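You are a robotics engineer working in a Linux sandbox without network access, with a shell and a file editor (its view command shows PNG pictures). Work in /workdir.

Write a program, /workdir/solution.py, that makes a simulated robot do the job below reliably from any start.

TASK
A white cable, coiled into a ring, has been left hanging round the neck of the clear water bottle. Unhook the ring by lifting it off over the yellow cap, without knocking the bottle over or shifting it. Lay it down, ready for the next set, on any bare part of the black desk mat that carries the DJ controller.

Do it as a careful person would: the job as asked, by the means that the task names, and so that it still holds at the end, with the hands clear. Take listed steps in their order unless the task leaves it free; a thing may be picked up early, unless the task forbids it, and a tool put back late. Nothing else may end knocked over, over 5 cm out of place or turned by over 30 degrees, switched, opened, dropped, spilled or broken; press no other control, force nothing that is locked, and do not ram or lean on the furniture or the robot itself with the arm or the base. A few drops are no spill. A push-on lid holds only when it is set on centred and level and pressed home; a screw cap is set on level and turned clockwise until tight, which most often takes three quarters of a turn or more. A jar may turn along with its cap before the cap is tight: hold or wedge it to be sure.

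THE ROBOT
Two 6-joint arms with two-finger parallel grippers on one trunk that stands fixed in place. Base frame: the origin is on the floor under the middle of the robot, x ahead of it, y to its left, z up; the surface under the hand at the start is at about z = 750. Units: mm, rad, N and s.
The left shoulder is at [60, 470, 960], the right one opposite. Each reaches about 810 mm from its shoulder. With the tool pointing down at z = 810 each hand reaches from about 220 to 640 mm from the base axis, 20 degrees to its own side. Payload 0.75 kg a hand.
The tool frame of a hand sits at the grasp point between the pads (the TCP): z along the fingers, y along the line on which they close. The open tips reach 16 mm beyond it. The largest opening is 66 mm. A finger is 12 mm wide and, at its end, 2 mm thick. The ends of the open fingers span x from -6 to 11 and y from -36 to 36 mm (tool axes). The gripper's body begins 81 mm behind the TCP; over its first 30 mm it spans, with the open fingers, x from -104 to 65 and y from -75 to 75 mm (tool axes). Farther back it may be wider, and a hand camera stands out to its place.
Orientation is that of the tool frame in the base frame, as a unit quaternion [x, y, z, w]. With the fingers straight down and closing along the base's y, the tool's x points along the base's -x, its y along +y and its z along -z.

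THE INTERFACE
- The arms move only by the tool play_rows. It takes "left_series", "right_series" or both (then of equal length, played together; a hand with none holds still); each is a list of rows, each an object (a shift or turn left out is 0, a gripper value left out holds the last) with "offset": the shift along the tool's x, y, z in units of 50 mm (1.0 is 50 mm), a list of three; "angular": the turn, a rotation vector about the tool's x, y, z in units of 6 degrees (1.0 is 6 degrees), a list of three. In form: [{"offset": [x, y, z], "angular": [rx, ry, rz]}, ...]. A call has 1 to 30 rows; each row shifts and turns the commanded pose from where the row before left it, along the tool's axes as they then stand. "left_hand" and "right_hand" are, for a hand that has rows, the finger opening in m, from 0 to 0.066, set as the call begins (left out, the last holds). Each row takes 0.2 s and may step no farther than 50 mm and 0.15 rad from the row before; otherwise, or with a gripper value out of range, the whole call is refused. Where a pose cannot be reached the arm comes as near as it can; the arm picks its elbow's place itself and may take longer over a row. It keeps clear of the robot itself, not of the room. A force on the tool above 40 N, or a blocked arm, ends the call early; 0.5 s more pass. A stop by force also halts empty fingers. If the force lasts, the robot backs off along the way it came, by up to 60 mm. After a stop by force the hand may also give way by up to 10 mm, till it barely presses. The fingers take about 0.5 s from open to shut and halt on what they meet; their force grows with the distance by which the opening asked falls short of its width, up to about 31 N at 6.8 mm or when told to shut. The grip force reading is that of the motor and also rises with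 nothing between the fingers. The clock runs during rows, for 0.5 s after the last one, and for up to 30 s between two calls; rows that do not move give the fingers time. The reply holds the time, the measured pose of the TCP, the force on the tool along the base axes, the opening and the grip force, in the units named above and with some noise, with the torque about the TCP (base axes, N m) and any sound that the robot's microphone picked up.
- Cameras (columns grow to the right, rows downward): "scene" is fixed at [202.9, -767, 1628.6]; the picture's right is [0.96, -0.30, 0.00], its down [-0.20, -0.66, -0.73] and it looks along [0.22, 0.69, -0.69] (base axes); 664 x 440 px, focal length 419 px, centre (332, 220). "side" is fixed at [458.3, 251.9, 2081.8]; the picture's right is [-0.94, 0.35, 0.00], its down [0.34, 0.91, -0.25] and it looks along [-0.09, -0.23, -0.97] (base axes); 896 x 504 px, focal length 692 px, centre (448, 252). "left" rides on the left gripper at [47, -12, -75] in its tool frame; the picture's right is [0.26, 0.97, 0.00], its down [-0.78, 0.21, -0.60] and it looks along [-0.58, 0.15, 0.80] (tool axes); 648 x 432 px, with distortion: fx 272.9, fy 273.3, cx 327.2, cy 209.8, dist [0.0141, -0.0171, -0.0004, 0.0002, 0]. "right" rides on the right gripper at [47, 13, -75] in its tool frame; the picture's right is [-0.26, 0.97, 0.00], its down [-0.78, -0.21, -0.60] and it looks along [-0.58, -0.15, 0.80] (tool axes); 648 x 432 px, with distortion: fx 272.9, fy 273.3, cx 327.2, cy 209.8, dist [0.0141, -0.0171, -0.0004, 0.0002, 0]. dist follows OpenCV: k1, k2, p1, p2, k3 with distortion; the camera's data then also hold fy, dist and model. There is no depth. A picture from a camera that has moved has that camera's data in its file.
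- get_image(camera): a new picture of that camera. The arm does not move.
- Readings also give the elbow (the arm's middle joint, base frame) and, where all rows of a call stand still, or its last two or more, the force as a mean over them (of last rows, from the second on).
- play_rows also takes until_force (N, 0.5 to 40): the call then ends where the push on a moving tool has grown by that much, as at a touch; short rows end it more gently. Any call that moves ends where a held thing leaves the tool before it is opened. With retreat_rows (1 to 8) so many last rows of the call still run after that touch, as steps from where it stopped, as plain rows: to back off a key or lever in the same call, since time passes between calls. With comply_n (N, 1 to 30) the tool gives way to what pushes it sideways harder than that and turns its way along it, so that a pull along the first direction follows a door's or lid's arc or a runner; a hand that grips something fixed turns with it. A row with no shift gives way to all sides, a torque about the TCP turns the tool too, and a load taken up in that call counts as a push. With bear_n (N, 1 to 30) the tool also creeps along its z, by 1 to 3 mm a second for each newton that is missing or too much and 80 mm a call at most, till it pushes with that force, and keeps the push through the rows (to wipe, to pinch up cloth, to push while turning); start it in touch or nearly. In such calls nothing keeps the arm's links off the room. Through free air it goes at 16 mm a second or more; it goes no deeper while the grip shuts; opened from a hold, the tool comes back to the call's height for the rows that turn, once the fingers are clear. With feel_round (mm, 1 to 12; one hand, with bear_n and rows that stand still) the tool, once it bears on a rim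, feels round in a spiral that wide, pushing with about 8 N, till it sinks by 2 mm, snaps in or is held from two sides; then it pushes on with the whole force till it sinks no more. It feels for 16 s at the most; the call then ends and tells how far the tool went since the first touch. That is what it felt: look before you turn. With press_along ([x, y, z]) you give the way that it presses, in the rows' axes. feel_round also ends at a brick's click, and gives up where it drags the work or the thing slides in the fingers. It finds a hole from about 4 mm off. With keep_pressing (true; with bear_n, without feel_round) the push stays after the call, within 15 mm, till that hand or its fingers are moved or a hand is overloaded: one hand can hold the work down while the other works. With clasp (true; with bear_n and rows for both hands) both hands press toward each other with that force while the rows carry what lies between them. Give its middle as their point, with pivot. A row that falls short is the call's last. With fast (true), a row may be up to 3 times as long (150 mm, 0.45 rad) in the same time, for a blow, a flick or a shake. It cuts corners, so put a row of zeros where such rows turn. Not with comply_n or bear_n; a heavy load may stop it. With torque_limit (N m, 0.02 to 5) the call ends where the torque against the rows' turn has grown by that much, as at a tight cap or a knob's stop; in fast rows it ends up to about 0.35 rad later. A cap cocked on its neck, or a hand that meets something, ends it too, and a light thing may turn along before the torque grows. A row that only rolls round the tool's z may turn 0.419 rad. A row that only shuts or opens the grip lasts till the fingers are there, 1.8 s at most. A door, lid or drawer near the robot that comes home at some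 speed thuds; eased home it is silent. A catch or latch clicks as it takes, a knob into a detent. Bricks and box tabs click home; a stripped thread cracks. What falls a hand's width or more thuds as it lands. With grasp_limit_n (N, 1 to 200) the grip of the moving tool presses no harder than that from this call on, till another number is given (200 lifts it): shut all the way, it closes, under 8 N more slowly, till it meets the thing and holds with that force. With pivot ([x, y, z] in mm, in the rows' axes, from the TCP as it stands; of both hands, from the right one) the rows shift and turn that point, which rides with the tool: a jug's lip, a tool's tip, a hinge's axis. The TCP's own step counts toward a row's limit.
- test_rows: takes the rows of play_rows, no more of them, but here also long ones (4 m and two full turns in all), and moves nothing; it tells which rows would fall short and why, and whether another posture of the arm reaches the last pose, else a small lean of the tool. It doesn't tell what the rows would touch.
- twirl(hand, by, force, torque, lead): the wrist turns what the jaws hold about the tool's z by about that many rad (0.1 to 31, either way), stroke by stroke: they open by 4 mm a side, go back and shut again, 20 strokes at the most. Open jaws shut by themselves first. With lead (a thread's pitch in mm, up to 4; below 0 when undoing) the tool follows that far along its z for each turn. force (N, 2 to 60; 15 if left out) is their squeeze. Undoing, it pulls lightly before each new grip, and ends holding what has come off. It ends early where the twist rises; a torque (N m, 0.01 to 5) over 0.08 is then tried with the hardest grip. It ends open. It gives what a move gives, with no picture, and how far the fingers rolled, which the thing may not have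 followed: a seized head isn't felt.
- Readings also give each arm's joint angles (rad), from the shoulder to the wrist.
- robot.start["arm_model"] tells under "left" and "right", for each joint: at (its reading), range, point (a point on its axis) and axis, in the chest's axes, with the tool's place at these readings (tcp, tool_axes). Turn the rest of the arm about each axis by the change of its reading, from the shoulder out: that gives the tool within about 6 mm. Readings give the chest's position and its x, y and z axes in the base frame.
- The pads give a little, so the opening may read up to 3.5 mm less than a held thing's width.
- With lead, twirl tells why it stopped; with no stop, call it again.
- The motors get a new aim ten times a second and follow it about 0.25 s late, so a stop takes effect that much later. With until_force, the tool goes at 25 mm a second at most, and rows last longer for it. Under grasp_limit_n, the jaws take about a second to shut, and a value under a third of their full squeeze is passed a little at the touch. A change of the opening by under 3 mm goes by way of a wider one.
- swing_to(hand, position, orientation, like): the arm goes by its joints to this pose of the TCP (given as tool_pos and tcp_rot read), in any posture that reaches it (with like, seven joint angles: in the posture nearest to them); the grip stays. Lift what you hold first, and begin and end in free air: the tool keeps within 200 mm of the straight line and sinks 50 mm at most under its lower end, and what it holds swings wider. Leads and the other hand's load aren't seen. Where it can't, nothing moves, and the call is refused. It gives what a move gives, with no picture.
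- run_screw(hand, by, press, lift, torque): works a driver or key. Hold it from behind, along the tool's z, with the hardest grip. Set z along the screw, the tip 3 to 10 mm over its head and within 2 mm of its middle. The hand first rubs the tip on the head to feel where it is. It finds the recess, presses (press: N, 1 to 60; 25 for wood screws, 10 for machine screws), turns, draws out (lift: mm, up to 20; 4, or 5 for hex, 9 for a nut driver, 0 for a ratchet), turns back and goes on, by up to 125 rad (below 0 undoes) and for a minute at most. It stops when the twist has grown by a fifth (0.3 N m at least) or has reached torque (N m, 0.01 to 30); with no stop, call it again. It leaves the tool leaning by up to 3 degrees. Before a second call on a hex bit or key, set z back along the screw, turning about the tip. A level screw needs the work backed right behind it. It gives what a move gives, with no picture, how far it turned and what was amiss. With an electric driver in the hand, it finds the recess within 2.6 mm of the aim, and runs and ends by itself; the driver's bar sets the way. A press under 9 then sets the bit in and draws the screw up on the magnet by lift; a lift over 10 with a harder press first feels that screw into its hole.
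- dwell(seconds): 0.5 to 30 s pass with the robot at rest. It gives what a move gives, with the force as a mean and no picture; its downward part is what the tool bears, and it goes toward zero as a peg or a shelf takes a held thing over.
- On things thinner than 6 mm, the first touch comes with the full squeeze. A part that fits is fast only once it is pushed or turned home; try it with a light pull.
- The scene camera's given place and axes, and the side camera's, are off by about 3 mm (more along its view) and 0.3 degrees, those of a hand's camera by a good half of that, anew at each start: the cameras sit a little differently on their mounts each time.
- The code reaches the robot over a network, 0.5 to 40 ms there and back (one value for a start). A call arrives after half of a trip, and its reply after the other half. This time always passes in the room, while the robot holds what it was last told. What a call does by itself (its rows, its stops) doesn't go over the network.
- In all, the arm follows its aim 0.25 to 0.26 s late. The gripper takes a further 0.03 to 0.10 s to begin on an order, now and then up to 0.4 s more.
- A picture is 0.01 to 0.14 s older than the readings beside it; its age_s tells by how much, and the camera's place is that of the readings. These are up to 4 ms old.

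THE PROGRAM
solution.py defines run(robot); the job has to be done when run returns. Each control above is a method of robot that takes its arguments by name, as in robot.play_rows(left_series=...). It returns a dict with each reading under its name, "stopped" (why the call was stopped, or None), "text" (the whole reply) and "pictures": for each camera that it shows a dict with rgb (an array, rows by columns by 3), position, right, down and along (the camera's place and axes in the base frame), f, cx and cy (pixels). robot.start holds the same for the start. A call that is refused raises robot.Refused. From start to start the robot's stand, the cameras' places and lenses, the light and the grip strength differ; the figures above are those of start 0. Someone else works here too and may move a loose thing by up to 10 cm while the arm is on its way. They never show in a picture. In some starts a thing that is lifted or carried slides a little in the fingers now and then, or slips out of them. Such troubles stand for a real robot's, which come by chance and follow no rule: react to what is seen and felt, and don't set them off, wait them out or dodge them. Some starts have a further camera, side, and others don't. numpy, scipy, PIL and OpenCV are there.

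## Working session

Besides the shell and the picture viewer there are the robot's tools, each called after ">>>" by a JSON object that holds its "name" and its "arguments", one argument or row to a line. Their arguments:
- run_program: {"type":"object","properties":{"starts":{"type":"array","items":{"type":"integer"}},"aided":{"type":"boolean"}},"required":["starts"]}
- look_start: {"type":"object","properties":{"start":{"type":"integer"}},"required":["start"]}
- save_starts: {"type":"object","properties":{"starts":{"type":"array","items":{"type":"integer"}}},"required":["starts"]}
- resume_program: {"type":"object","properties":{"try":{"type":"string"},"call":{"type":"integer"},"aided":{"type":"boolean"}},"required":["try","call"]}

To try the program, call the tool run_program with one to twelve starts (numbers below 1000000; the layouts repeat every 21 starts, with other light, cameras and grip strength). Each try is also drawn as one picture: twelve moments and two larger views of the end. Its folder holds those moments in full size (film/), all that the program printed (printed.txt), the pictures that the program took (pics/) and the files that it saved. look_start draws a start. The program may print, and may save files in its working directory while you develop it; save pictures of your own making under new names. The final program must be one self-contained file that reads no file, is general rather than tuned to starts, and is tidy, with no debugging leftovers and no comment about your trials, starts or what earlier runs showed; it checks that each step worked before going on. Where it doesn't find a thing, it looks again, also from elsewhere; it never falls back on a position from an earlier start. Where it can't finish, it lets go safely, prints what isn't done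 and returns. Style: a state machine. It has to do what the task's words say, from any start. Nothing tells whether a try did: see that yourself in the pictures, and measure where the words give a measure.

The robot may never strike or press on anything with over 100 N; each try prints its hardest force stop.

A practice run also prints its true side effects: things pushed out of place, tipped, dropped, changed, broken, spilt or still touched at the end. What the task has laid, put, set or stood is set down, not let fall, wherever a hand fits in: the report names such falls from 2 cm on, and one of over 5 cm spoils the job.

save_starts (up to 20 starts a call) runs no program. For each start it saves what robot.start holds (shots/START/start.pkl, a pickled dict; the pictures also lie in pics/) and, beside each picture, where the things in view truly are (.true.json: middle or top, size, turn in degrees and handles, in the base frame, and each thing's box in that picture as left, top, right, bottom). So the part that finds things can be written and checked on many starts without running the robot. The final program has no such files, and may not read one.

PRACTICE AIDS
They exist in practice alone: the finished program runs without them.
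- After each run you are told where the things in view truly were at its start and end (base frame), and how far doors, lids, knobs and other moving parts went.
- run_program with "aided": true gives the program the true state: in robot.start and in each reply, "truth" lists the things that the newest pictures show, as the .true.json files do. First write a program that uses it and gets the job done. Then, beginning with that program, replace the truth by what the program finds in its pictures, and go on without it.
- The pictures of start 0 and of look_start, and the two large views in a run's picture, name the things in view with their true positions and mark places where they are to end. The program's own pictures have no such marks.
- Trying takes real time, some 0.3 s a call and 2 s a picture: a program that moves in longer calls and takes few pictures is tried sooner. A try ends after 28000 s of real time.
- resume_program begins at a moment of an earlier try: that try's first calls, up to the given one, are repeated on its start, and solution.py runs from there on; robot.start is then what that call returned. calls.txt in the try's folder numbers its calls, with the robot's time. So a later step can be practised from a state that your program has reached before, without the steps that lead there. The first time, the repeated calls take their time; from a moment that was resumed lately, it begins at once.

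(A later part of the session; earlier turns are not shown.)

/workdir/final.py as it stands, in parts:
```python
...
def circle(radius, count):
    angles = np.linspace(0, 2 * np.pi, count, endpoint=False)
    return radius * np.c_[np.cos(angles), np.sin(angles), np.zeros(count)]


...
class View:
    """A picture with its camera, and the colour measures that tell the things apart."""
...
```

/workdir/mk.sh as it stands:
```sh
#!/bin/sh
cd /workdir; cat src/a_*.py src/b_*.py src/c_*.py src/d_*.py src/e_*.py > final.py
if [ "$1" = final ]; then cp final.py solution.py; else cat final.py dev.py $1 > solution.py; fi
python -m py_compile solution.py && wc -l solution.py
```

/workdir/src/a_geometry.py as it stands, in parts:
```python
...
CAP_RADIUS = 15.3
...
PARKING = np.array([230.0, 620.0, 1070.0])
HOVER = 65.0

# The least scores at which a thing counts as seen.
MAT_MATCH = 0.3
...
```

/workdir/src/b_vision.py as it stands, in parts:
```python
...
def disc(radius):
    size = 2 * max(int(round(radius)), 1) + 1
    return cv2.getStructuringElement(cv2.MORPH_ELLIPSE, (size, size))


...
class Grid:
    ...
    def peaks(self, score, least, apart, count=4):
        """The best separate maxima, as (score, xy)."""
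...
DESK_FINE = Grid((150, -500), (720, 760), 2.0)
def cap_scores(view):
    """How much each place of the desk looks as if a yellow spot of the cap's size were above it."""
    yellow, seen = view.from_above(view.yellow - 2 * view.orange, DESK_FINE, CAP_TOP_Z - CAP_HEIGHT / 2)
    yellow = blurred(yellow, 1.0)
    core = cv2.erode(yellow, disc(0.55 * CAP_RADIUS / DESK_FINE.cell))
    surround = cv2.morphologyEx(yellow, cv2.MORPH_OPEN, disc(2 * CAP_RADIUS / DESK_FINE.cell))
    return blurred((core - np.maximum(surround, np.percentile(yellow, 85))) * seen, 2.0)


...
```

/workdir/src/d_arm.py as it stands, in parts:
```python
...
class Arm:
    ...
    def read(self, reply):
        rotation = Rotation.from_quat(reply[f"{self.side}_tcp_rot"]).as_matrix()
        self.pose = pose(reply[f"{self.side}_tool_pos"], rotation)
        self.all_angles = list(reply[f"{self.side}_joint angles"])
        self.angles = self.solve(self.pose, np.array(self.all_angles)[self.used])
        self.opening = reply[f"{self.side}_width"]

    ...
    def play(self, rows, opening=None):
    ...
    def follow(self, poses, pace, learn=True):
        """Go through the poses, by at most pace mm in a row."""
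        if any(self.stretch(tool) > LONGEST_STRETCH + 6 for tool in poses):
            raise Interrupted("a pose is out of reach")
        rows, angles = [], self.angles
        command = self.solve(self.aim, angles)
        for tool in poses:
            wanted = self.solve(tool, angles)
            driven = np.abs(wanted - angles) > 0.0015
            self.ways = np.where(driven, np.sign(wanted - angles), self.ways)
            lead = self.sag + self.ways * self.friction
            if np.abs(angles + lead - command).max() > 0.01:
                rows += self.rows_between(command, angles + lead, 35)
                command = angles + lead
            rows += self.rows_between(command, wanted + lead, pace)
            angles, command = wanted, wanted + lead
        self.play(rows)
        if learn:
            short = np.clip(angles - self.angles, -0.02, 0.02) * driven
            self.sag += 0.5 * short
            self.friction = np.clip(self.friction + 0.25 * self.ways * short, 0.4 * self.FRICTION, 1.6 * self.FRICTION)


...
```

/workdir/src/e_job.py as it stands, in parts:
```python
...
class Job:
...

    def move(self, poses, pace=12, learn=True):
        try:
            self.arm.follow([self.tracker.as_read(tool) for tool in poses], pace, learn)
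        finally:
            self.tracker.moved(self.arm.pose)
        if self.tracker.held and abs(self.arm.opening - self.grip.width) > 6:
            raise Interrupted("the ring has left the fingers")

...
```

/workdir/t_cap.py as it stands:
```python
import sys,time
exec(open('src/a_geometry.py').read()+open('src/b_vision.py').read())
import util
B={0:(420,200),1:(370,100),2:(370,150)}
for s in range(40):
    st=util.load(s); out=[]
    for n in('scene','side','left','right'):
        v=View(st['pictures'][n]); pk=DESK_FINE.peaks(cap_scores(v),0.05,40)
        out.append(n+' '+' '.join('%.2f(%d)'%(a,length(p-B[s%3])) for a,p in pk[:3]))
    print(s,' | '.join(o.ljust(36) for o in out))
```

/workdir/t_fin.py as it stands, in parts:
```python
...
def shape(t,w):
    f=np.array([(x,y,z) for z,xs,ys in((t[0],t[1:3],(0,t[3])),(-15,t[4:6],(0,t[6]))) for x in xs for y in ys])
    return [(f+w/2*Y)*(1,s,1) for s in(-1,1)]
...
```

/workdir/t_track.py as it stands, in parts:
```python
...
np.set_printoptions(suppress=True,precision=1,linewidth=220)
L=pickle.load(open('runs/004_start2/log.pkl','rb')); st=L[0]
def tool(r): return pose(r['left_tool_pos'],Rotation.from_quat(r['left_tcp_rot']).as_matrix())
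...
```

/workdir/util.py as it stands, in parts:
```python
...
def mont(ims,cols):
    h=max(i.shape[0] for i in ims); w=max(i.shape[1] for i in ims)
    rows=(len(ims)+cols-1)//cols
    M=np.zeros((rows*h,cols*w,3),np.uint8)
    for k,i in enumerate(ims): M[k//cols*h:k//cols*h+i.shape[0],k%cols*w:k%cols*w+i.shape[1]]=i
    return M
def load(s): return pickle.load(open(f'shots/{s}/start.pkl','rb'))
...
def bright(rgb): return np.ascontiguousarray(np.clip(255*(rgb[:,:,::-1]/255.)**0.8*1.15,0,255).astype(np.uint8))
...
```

>>> {"name": "run_program", "arguments": {
  "starts": [0,1],
  "aided": true
}}

```text
start 0: the program ran to its end; ended at 24 s after 12 calls; force stops 0; side effects: none; picture: runs/005_start0/film.png
truly, at the start (base frame, mm): coiled cable middle [443.0, 200.0, 906.0], turned 1.0 degrees; desk mat middle [414.0, -187.0, 751.0], turned -90.0 degrees; crossfader middle [281.0, -171.0, 792.0], slid to 0.8 (shut 0.0, open 42.0); left beat key middle [284.0, -134.0, 787.0], slid to -0.0 (shut 0.0, open 2.0); left cue key middle [284.0, -108.0, 787.0], slid to -0.0 (shut 0.0, open 2.0); left play key middle [285.0, -82.0, 787.0], slid to -0.0 (shut 0.0, open 2.0); left deck third pad middle [318.0, -119.0, 787.0], slid to -0.0 (shut 0.0, open 2.0); left deck fourth pad middle [318.0, -138.0, 787.0], slid to -0.0 (shut 0.0, open 2.0); left pad mode key middle [303.0, -80.0, 787.0], slid to -0.0 (shut 0.0, open 2.0); left deck second pad middle [318.0, -99.0, 787.0], slid to -0.0 (shut 0.0, open 2.0); left tempo fader middle [302.0, -58.0, 791.0], slid to 18.0 (shut 0.0, open 36.0); left channel fader middle [335.0, -167.0, 792.0], slid to 36.0 (shut 0.0, open 36.0); left deck first pad middle [319.0, -80.0, 787.0], slid to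 -0.0 (shut 0.0, open 2.0); main level knob middle [333.0, -192.0, 793.0], turned to 50.0 degrees (shut -140.0, open 140.0); left filter knob middle [355.0, -166.0, 794.0], turned to -0.0 degrees (shut -140.0, open 140.0); left jog wheel middle [379.0, -102.0, 793.0], turned to -0.0 degrees (shut 0.0, open 360.0)
truly, at the end (base frame, mm): coiled cable middle [443.0, 200.0, 906.0], turned 1.0 degrees; desk mat middle [414.0, -187.0, 751.0], turned -90.0 degrees; tonearm middle [700.0, 250.0, 848.0], turned to 13.9 degrees (shut 14.0, open -2.0); tonearm swivel middle [759.0, 250.0, 816.0], turned to 0.0 degrees (shut 0.0, open 48.0); record player volume knob middle [570.0, 228.0, 808.0], turned to -140.0 degrees (shut -140.0, open 140.0); record player start key middle [570.0, 265.0, 802.0], slid to -0.0 (shut 0.0, open 2.0); lid middle [420.0, 200.0, 960.0], turned -90.0 degrees; usb stick middle [720.0, 130.0, 754.0], turned -10.0 degrees; record player middle [670.0, 360.0, 804.0], turned -90.0 degrees; platter middle [678.0, 400.0, 807.0], turned to -0.0 degrees (shut 0.0, open 360.0); speaker power key middle [349.0, -676.0, 817.0], slid to -0.0 (shut 0.0, open 2.0); speaker pairing key middle [358.0, -663.0, 817.0], slid to -0.0 (shut 0.0, open 2.0); mug middle [670.0, 30.0, 797.0], turned 50.0 degrees; speaker volume up key middle [368.0, -651.0, 817.0], slid to -0.0 (shut 0.0, open 2.0); speaker volume down key middle [377.0, -638.0, 817.0], slid to -0.0 (shut 0.0, open 2.0); eighth sample pad middle [235.0, -606.0, 774.0], slid to -0.0 (shut 0.0, open 2.0)
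truly, parts that move: crossfader slides from 0 (shut) to 42 (open) mm: 0.8 at the start, 0.8 to 0.8 on the way, 0.8 at the end; left beat key slides from 0 (shut) to 2 (open) mm: -0 at the start, -0 to -0 on the way, -0 at the end; left cue key slides from 0 (shut) to 2 (open) mm: -0 at the start, -0 to -0 on the way, -0 at the end; left play key slides from 0 (shut) to 2 (open) mm: -0 at the start, -0 to -0 on the way, -0 at the end; left deck third pad slides from 0 (shut) to 2 (open) mm: -0 at the start, -0 to -0 on the way, -0 at the end; left deck fourth pad slides from 0 (shut) to 2 (open) mm: -0 at the start, -0 to -0 on the way, -0 at the end; left pad mode key slides from 0 (shut) to 2 (open) mm: -0 at the start, -0 to -0 on the way, -0 at the end; left deck second pad slides from 0 (shut) to 2 (open) mm: -0 at the start, -0 to -0 on the way, -0 at the end
FIND_BOTTLE: the bottle is not found
The job is not done.

start 1: the program ran to its end; ended at 23 s after 8 calls; force stops 0; side effects: none; picture: runs/005_start1/film.png
truly, at the start (base frame, mm): coiled cable middle [393.0, 100.0, 906.0], turned 1.0 degrees; desk mat middle [364.0, -287.0, 751.0], turned -90.0 degrees; lid middle [370.0, 100.0, 960.0], turned -90.0 degrees; water bottle middle [370.0, 100.0, 856.0], turned -90.0 degrees; left treble knob middle [350.0, -267.0, 794.0], turned to -0.0 degrees (shut -140.0, open 140.0); left bass knob middle [328.0, -266.0, 794.0], turned to -0.0 degrees (shut -140.0, open 140.0); left gain knob middle [373.0, -267.0, 794.0], turned to 40.0 degrees (shut -140.0, open 140.0); left filter knob middle [305.0, -266.0, 794.0], turned to -0.0 degrees (shut -140.0, open 140.0); left jog wheel middle [329.0, -202.0, 793.0], turned to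 -0.0 degrees (shut 0.0, open 360.0); browse knob middle [368.0, -293.0, 794.0], turned to -0.0 degrees (shut 0.0, open 360.0); headphone level knob middle [326.0, -292.0, 793.0], turned to -0.0 degrees (shut -140.0, open 140.0); left tempo fader middle [252.0, -158.0, 791.0], slid to 18.0 (shut 0.0, open 36.0); left channel fader middle [285.0, -267.0, 792.0], slid to 36.0 (shut 0.0, open 36.0); right treble knob middle [350.0, -319.0, 794.0], turned to -0.0 degrees (shut -140.0, open 140.0); left load key middle [347.0, -286.0, 787.0], slid to -0.0 (shut 0.0, open 2.0); right bass knob middle [327.0, -318.0, 794.0], turned to -0.0 degrees (shut -140.0, open 140.0)
truly, at the end (base frame, mm): coiled cable middle [393.0, 100.0, 906.0], turned 1.0 degrees; desk mat middle [364.0, -287.0, 751.0], turned -90.0 degrees; lid middle [370.0, 100.0, 960.0], turned -90.0 degrees; water bottle middle [370.0, 100.0, 856.0], turned -90.0 degrees; record player volume knob middle [520.0, 128.0, 808.0], turned to -140.0 degrees (shut -140.0, open 140.0); record player start key middle [520.0, 165.0, 802.0], slid to -0.0 (shut 0.0, open 2.0); slim mixer right fader middle [263.0, -535.0, 792.0], slid to 4.2 (shut 0.0, open 42.0); slim mixer crossfader middle [238.0, -524.0, 792.0], slid to 36.0 (shut 0.0, open 36.0); fifth sample pad middle [245.0, -629.0, 774.0], slid to -0.0 (shut 0.0, open 2.0); fourth bank key middle [255.0, -600.0, 773.0], slid to -0.0 (shut 0.0, open 2.0); speaker volume down key middle [327.0, -738.0, 817.0], slid to -0.0 (shut 0.0, open 2.0); sixth sample pad middle [225.0, -655.0, 774.0], slid to -0.0 (shut 0.0, open 2.0); third bank key middle [269.0, -610.0, 773.0], slid to -0.0 (shut 0.0, open 2.0); first sample pad middle [269.0, -647.0, 774.0], slid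 to -0.0 (shut 0.0, open 2.0); second bank key middle [282.0, -620.0, 774.0], slid to -0.0 (shut 0.0, open 2.0); speaker volume up key middle [318.0, -751.0, 817.0], slid to -0.0 (shut 0.0, open 2.0)
truly, parts that move: left treble knob turns from -140 (shut) to 140 (open) degrees: -0 at the start, -0 to -0 on the way, -0 at the end; left bass knob turns from -140 (shut) to 140 (open) degrees: -0 at the start, -0 to -0 on the way, -0 at the end; left gain knob turns from -140 (shut) to 140 (open) degrees: 40 at the start, 40 to 40 on the way, 40 at the end; left filter knob turns from -140 (shut) to 140 (open) degrees: -0 at the start, -0 to -0 on the way, -0 at the end; left jog wheel turns from 0 (shut) to 360 (open) degrees: -0 at the start, -0 to -0 on the way, -0 at the end; browse knob turns from 0 (shut) to 360 (open) degrees: -0 at the start, -0 to -0 on the way, -0 at the end; headphone level knob turns from -140 (shut) to 140 (open) degrees: -0 at the start, -0 to -0 on the way, -0 at the end; left tempo fader slides from 0 (shut) to 36 (open) mm: 18 at the start, 18 to 18 on the way, 18 at the end
FIND_BOTTLE: the bottle is not found
The job is not done.
```

```bash
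cd /workdir && cat runs/005_start*/trace.txt | cut -c1-250; cat > film.py <<'E'
# montage of the program's own pictures: film.py RUN [call numbers | state names] 
import sys
from util import *
D=pickle.load(open(sys.argv[1]+'/log.pkl','rb')); sel=sys.argv[2].split(',') if len(sys.argv)>2 else None; ims=[]
for d in D['log']:
    if sel and str(d['n']) not in sel and d['state'] not in sel: continue
    im=bright(cv2.imdecode(d['pic']['rgb'],1))
    for u in d.get('dots',[]): cv2.circle(im,tuple(np.round(u).astype(int)),0,(0,0,255),-1)
    if im.shape[1]>700: im=cv2.resize(im,(648,365),interpolation=cv2.INTER_AREA)
    cv2.putText(im,'%d %s'%(d['n'],d['state']),(5,25),0,0.8,(0,255,255),2); ims.append(im[:432,:648])
if len(ims)>9: ims=[ims[int(round(i))] for i in np.linspace(0,len(ims)-1,9)]
cv2.imwrite('m.png',mont(ims,3))
E
python film.py runs/005_start0
```

```text
== survey call 0 t 0.0
  go 1 [ 230. -620. 1070.] miss [-2.1  0.  -4.4] [ 1.1 -0.3  0.1] st 380/384 F 12 w 66.0 sag [10  0 -7  0  3 10] fr [ 2 20  9  4  6  2]
  go 2 [ 230.  620. 1070.] miss [ 0.6 -2.4  0.8] [ 0.1 -0.6  0.2] st 383/384 F 13 w 66.0 sag [-3  5 -2 -3  2 -5] fr [ 3 18 12  3  6  4]
  calib True [-0.8  0.3  0.6]
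== find_bottle call 5 t 6.7
  go 7 [ 455.  198. 1031.] miss [  4.3  -0.7 -11. ] [ 1.7  0.4 -0. ] st 513/511 F 19 w 66.0 sag [-3  5 -2 -3  2 -5] fr [ 3 18 12  3  6  4]
  go 9 [ 690.3  340.8 1031. ] miss [  2.7   2.8 -14.6] [1.2 0.8 0.1] st 565/566 F 27 w 66.0 sag [-3  5 -2 -3  2 -5] fr [ 3 18 12  3  6  4]
  go 11 [ 671.9  212.2 1031. ] miss [  1.6   2.8 -24.6] [2.2 1.4 0.1] st 557/565 F 31 w 66.0 sag [-3  5 -2 -3  2 -5] fr [ 3 18 12  3  6  4]
== recover call 12 t 23.6
== give_up call 12 t 23.6
END t 23.6 calls 12
== survey call 0 t 0.0
  go 1 [ 230. -620. 1070.] miss [-1.7  0.4 -2.1] [ 0.9 -0.2  0.3] st 382/384 F 11 w 66.0 sag [ 8  0 -4  0  0 10] fr [ 2 20 11  4  7  2]
  go 2 [ 230.  620. 1070.] miss [-0.4  0.  -7. ] [-1.7 -0.3 -0.2] st 380/384 F 11 w 66.0 sag [10 -4 -8  0  5 10] fr [ 2 22  9  4  5  2]
  calib True [ 1.1 -1.4 -1.1]
== find_bottle call 5 t 10.4
  go 7 [ 409.   96. 1031.] miss [-3.  -3.4  0.8] [-0.5  0.1  0.3] st 546/545 F 20 w 66.0 sag [10 -4 -8  0  5 10] fr [ 2 22  9  4  5  2]
== recover call 8 t 22.6
== give_up call 8 t 22.6
END t 22.6 calls 8
```

View /workdir/m.png

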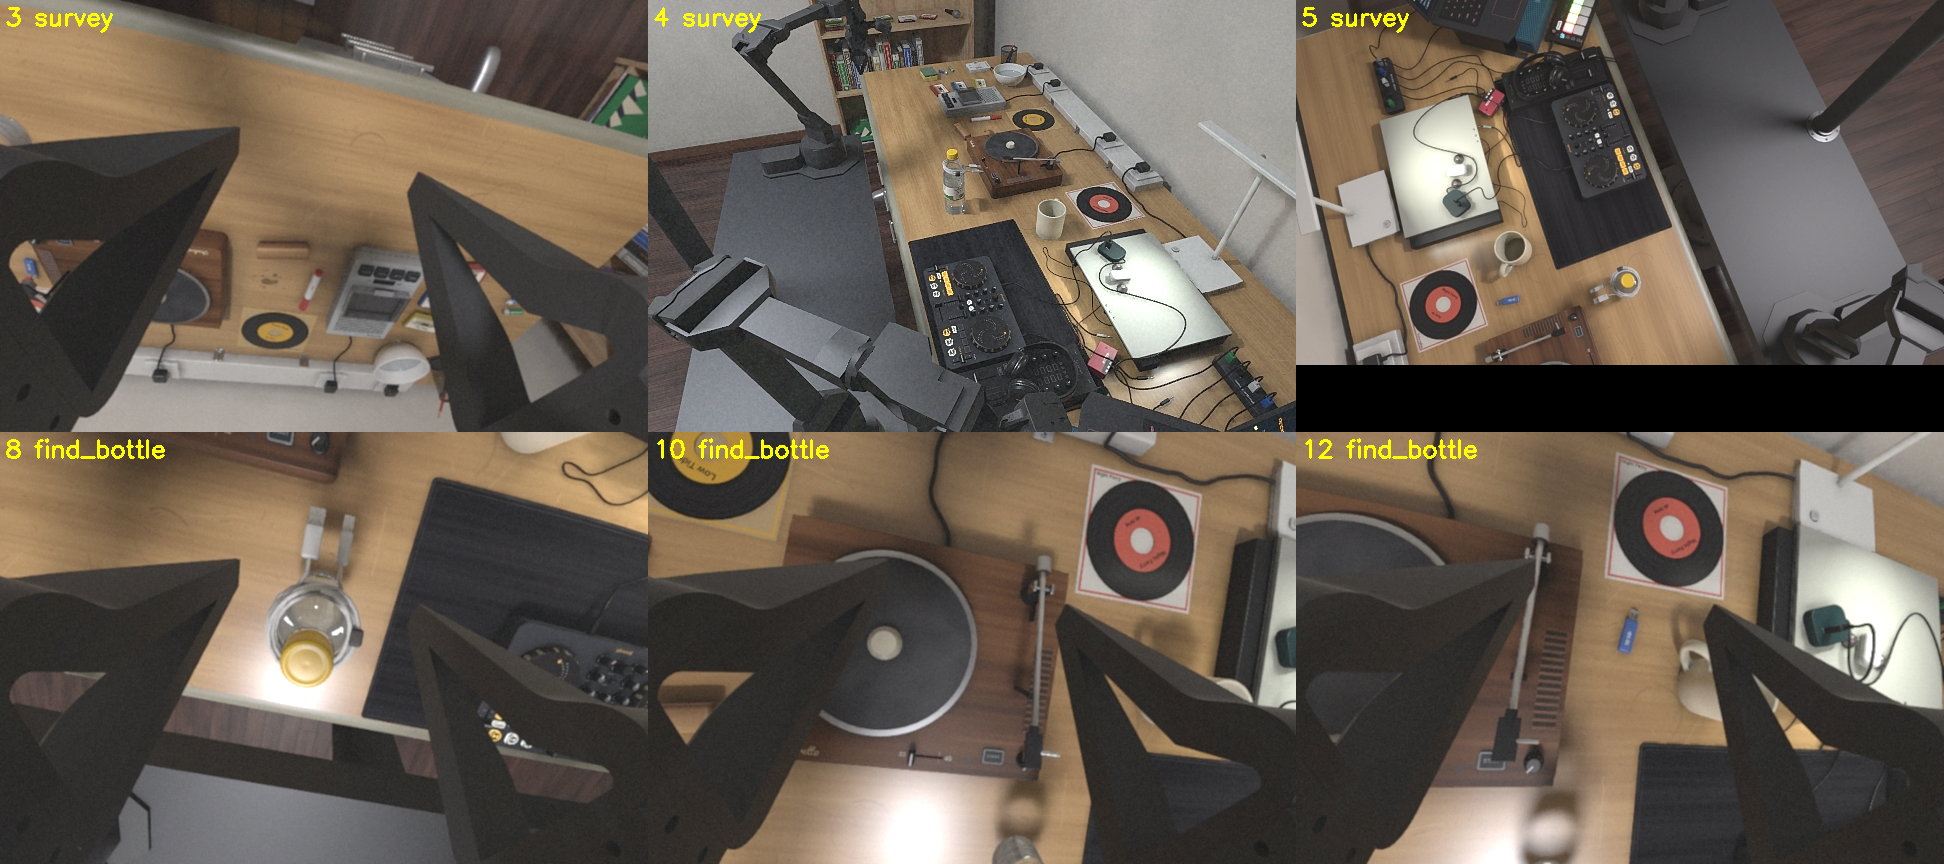

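```bash
cd /workdir && cat > dbg.py <<'E'
from final import *
import pickle,util
np.set_printoptions(suppress=True,precision=2,linewidth=220)
def getlog(run): return pickle.load(open(run+'/log.pkl','rb'))
def entry(run,n): return [d for d in getlog(run)['log'] if d['n']==n][0]
def getview(d):
    p=dict(d['pic']); p['rgb']=cv2.imdecode(p['rgb'],1); v=View(p); v.rgb=p['rgb']; return v
def gray(a,lo,hi): return np.dstack([np.clip((a-lo)/(hi-lo)*255,0,255).astype(np.uint8)]*3)
E
python - <<'E'
from dbg import *
ims=[]
for r in('runs/005_start0','runs/005_start1'):
    v=getview(entry(r,8)); c=np.s_[40:300,200:420]
    ims+=[v.rgb[c][...,::-1],gray(v.yellow,-.2,1.4)[c],gray(v.white,3,5.6)[c]]
    print(v.yellow[225,270:345:3])
cv2.imwrite('m.png',cv2.resize(util.mont(ims,3),None,fx=2.5,fy=2.5))
E
```

```text
[0.04 0.01 0.01 0.21 0.79 0.56 0.52 0.41 0.45 0.46 0.45 0.46 0.47 0.48 0.5  0.52 0.5  0.31 0.33 0.66 0.81 0.28 0.02 0.01 0.01]
[0.91 0.86 0.5  0.46 0.47 0.48 0.5  0.53 0.53 0.54 0.6  0.78 0.83 0.94 0.32 0.09 0.09 0.15 0.2  0.21 0.22 0.23 0.24 0.24 0.26]
```

View /workdir/m.png

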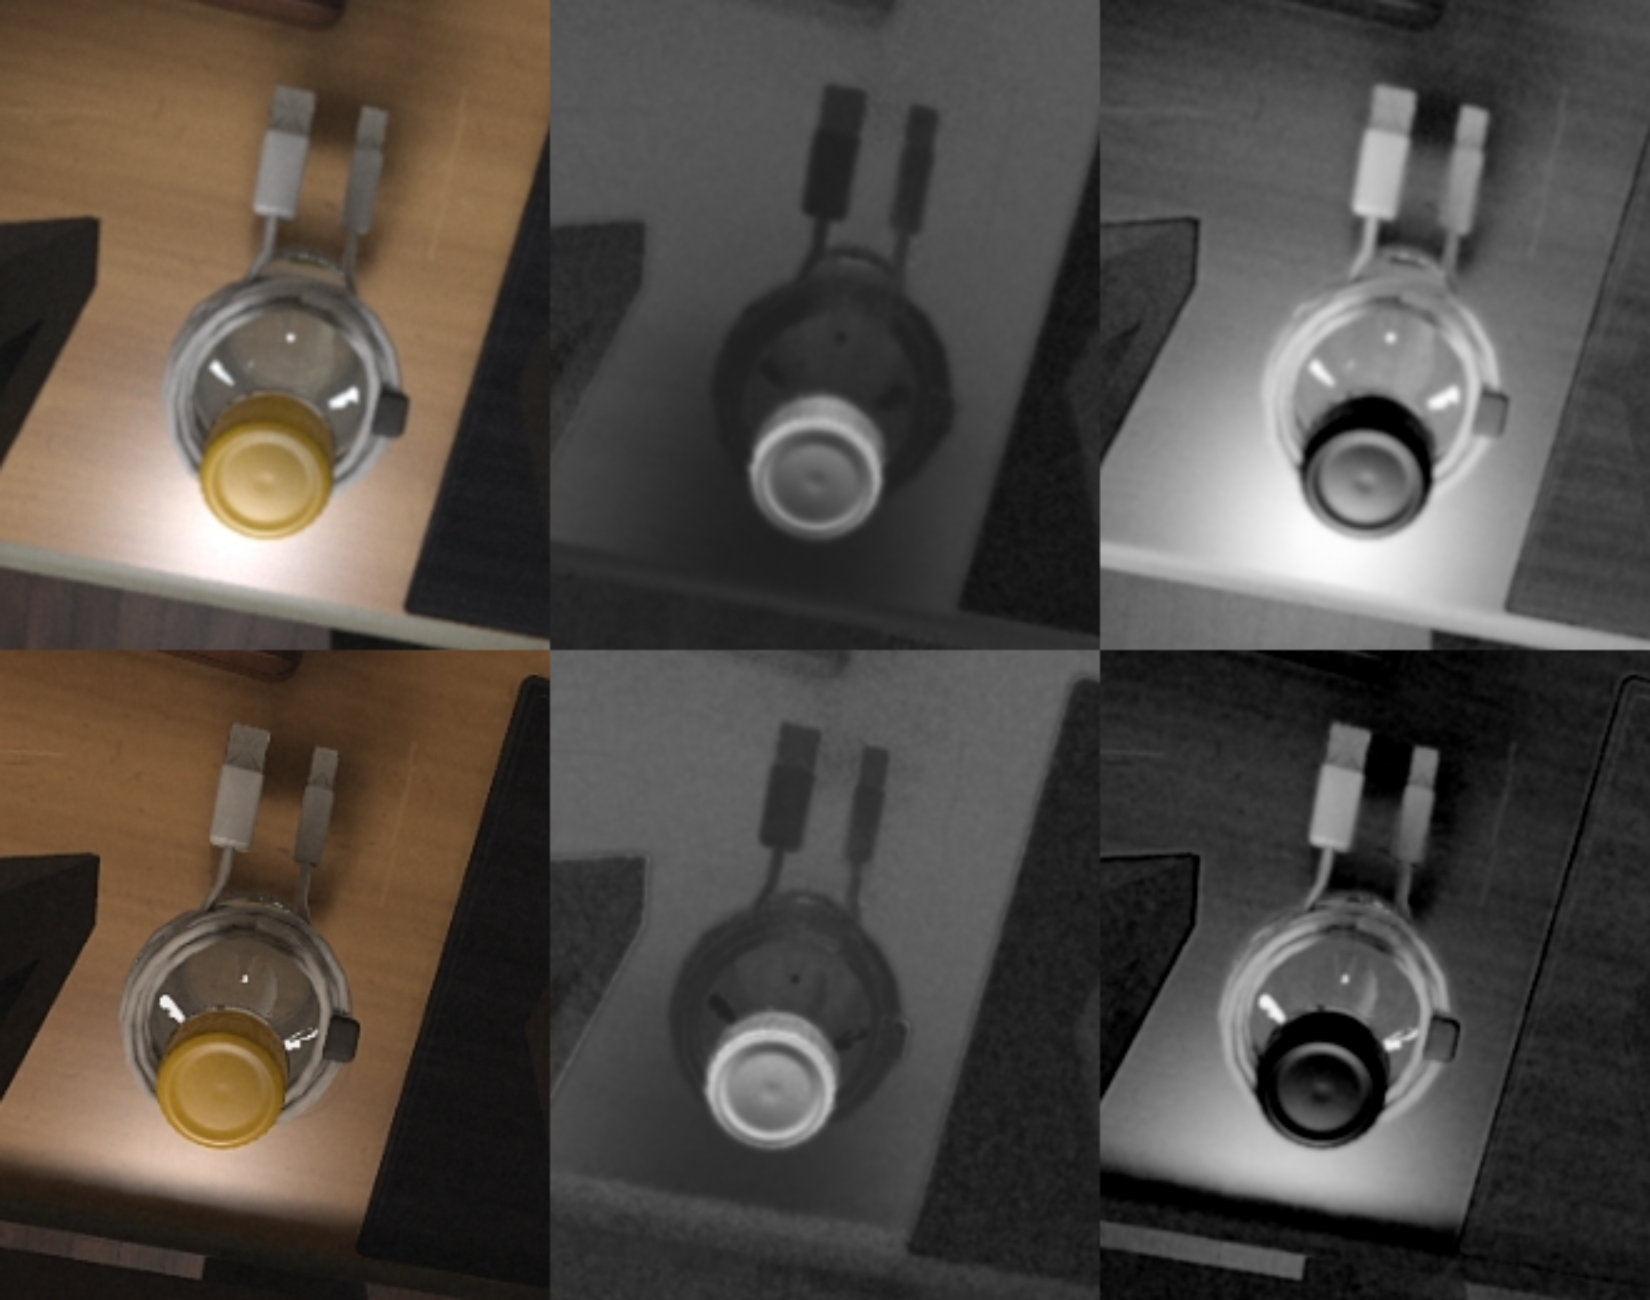

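```bash
cd /workdir && python - <<'E'
v=open('src/b_vision.py').read()
v=v.replace('''    core = cv2.erode(yellow, disc(0.55 * CAP_RADIUS / DESK_FINE.cell))
''','''    matt = cv2.morphologyEx(yellow, cv2.MORPH_CLOSE, disc(0.8 * CAP_RADIUS / DESK_FINE.cell))  # fills glare
    core = cv2.erode(matt, disc(0.65 * CAP_RADIUS / DESK_FINE.cell))
''').replace("surround = cv2.morphologyEx(yellow, cv2.MORPH_OPEN","surround = cv2.morphologyEx(matt, cv2.MORPH_OPEN")
open('src/b_vision.py','w').write(v)
t=open('src/d_arm.py').read()
t=t.replace('''        self.play(rows)
        if learn:
''','''        slow = pace <= FINE_PACE
        self.play(rows if slow else rows + [self.STILL] * 2)
        if learn and slow:
''')
open('src/d_arm.py','w').write(t)
g=open('src/a_geometry.py').read()
g=g.replace("HOVER = 65.0\n","HOVER = 65.0\nFINE_PACE = 12.0  # mm in a row\n")
open('src/a_geometry.py','w').write(g)
t=open('src/e_job.py').read()
t=t.replace("def move(self, poses, pace=12,","def move(self, poses, pace=FINE_PACE,")
open('src/e_job.py','w').write(t)
E
./mk.sh; sed -i "s/^exec(.*/from final import */" t_cap.py; python t_cap.py | cut -c1-125; python - <<'E'
from dbg import *
for r in('runs/005_start0','runs/005_start1'):
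  for n in (4,5,8):
    v=getview(entry(r,n)); print(DESK_FINE.peaks(cap_scores(v),.05,40))
E
```

```text
1097 solution.py
0 scene 0.47(4) 0.10(487)              | side 0.23(2) 0.06(363)               | left 0.39(508)                       | right 
1 scene 0.13(396) 0.12(367) 0.11(441)  | side 0.22(4)                         | left 0.34(8)                         | right 
2 scene 0.32(4) 0.09(602)              | side 0.34(4)                         | left 0.60(32)                        | right 
3 scene 0.29(7) 0.14(325) 0.12(326)    | side 0.20(4)                         | left 0.37(10)                        | right 
4 scene 0.43(4) 0.19(371) 0.19(351)    | side 0.24(10)                        | left 0.57(5)                         | right 
5 scene 0.52(8) 0.10(251) 0.08(210)    | side 0.16(4)                         | left 0.52(8)                         | right 
6 scene 0.41(11) 0.21(327) 0.15(394)   | side 0.24(0)                         | left 0.49(12)                        | right 
7 scene 0.08(413) 0.06(385) 0.06(457)  | side 0.23(2)                         | left 0.52(12)                        | right 
8 scene 0.36(6) 0.21(570) 0.11(574)    | side 0.20(4)                         | left 0.53(10)                        | right 
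9 scene 0.35(2) 0.13(487)              | side 0.13(2)                         | left 0.48(28)                        | right 
10 scene 0.29(0) 0.12(396) 0.12(344)    | side 0.29(450) 0.08(4)               | left 0.56(7) 0.06(114)               | right
11 scene 0.32(6) 0.09(627)              | side 0.13(6)                         | left 0.23(505)                       | right
12 scene 0.34(2) 0.21(365) 0.19(396)    | side 0.22(2)                         | left 0.40(17) 0.06(135) 0.06(209)    | right
13 scene 0.31(2) 0.22(594) 0.09(586)    | side 0.15(2)                         | left 0.46(12)                        | right
14 scene 0.38(21) 0.10(564)             | side 0.15(2)                         | left 0.55(8)                         | right
15 scene 0.39(11) 0.11(530)             | side 0.17(2)                         | left 0.54(4)                         | right
16 scene 0.30(4) 0.17(601) 0.11(594)    | side 0.20(2)                         | left 0.42(4)                         | right
17 scene 0.32(6) 0.11(487) 0.08(517)    | side 0.27(6) 0.06(633)               | left 0.57(4)                         | right
18 scene 0.35(14) 0.11(471)             | side 0.21(2)                         | left 0.56(8)                         | right
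19 scene 0.10(515)                      | side 0.18(0)                         | left 0.47(14) 0.05(118)              | right
20 scene 0.36(12) 0.18(496) 0.12(476)   | side 0.09(447) 0.06(522)             | left 0.58(10)                        | right
21 scene 0.38(6) 0.16(425) 0.15(190)    | side 0.14(4)                         | left 0.36(505)                       | right
22 scene 0.14(11) 0.07(339) 0.07(310)   | side                                 | left                                 | right
23 scene 0.36(4) 0.10(290) 0.09(264)    | side 0.22(4) 0.08(485)               | left 0.68(31)                        | right
24 scene 0.20(6)                        | side 0.37(2)                         | left 0.36(488)                       | right
25 scene 0.28(17) 0.11(501)             | side 0.19(4)                         | left 0.44(4)                         | right
26 scene 0.33(4) 0.13(315) 0.13(285)    | side 0.23(4)                         | left 0.19(8) 0.07(100) 0.06(134)     | right
27 scene 0.31(6) 0.11(515)              | side 0.15(4)                         | left 0.40(12)                        | right
28 scene 0.37(10) 0.21(500) 0.11(469)   | side 0.26(4)                         | left 0.54(8)                         | right
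29 scene 0.34(16) 0.08(645)             | side 0.14(5)                         | left 0.52(10)                        | right
30 scene 0.35(6) 0.26(304) 0.10(440)    | side                                 | left 0.53(38)                        | right
31 scene 0.32(2) 0.09(596)              | side 0.06(2)                         | left 0.49(10) 0.08(233)              | right
32 scene 0.35(21) 0.11(457) 0.09(478)   | side 0.22(2)                         | left 0.56(18)                        | right
33 scene 0.53(4) 0.25(315) 0.20(353)    | side                                 | left 0.52(10)                        | right
34 scene 0.52(6) 0.24(319) 0.23(362)    | side 0.12(4)                         | left 0.40(14)                        | right
35 scene 0.35(7) 0.11(415)              | side 0.41(6)                         | left 0.52(8)                         | right
36 scene 0.38(2) 0.29(375) 0.28(408)    | side 0.14(2)                         | left 0.42(6) 0.05(121)               | right
37 scene 0.34(6) 0.11(487) 0.07(621)    | side 0.08(415) 0.07(475) 0.07(511)   | left 0.44(2)                         | right
38 scene 0.34(6) 0.21(486) 0.18(450)    | side 0.13(673)                       | left 0.56(4)                         | right
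39 scene 0.32(0) 0.08(245) 0.07(280)    | side 0.08(2)                         | left 0.37(12)                        | right
[(np.float32(0.475357), array([418., 196.])), (np.float32(0.1064849), array([470., 682.]))]
[(np.float32(0.2308682), array([422., 200.])), (np.float32(0.06282208), array([ 598., -222.]))]
[]
[(np.float32(0.14306724), array([ 638., -192.])), (np.float32(0.12964807), array([ 638., -152.])), (np.float32(0.12657492), array([ 644., -248.])), (np.float32(0.1128936), array([ 642., -296.]))]
[(np.float32(0.22076792), array([374.,  98.]))]
[(np.float32(0.14346877), array([362., 102.]))]
```

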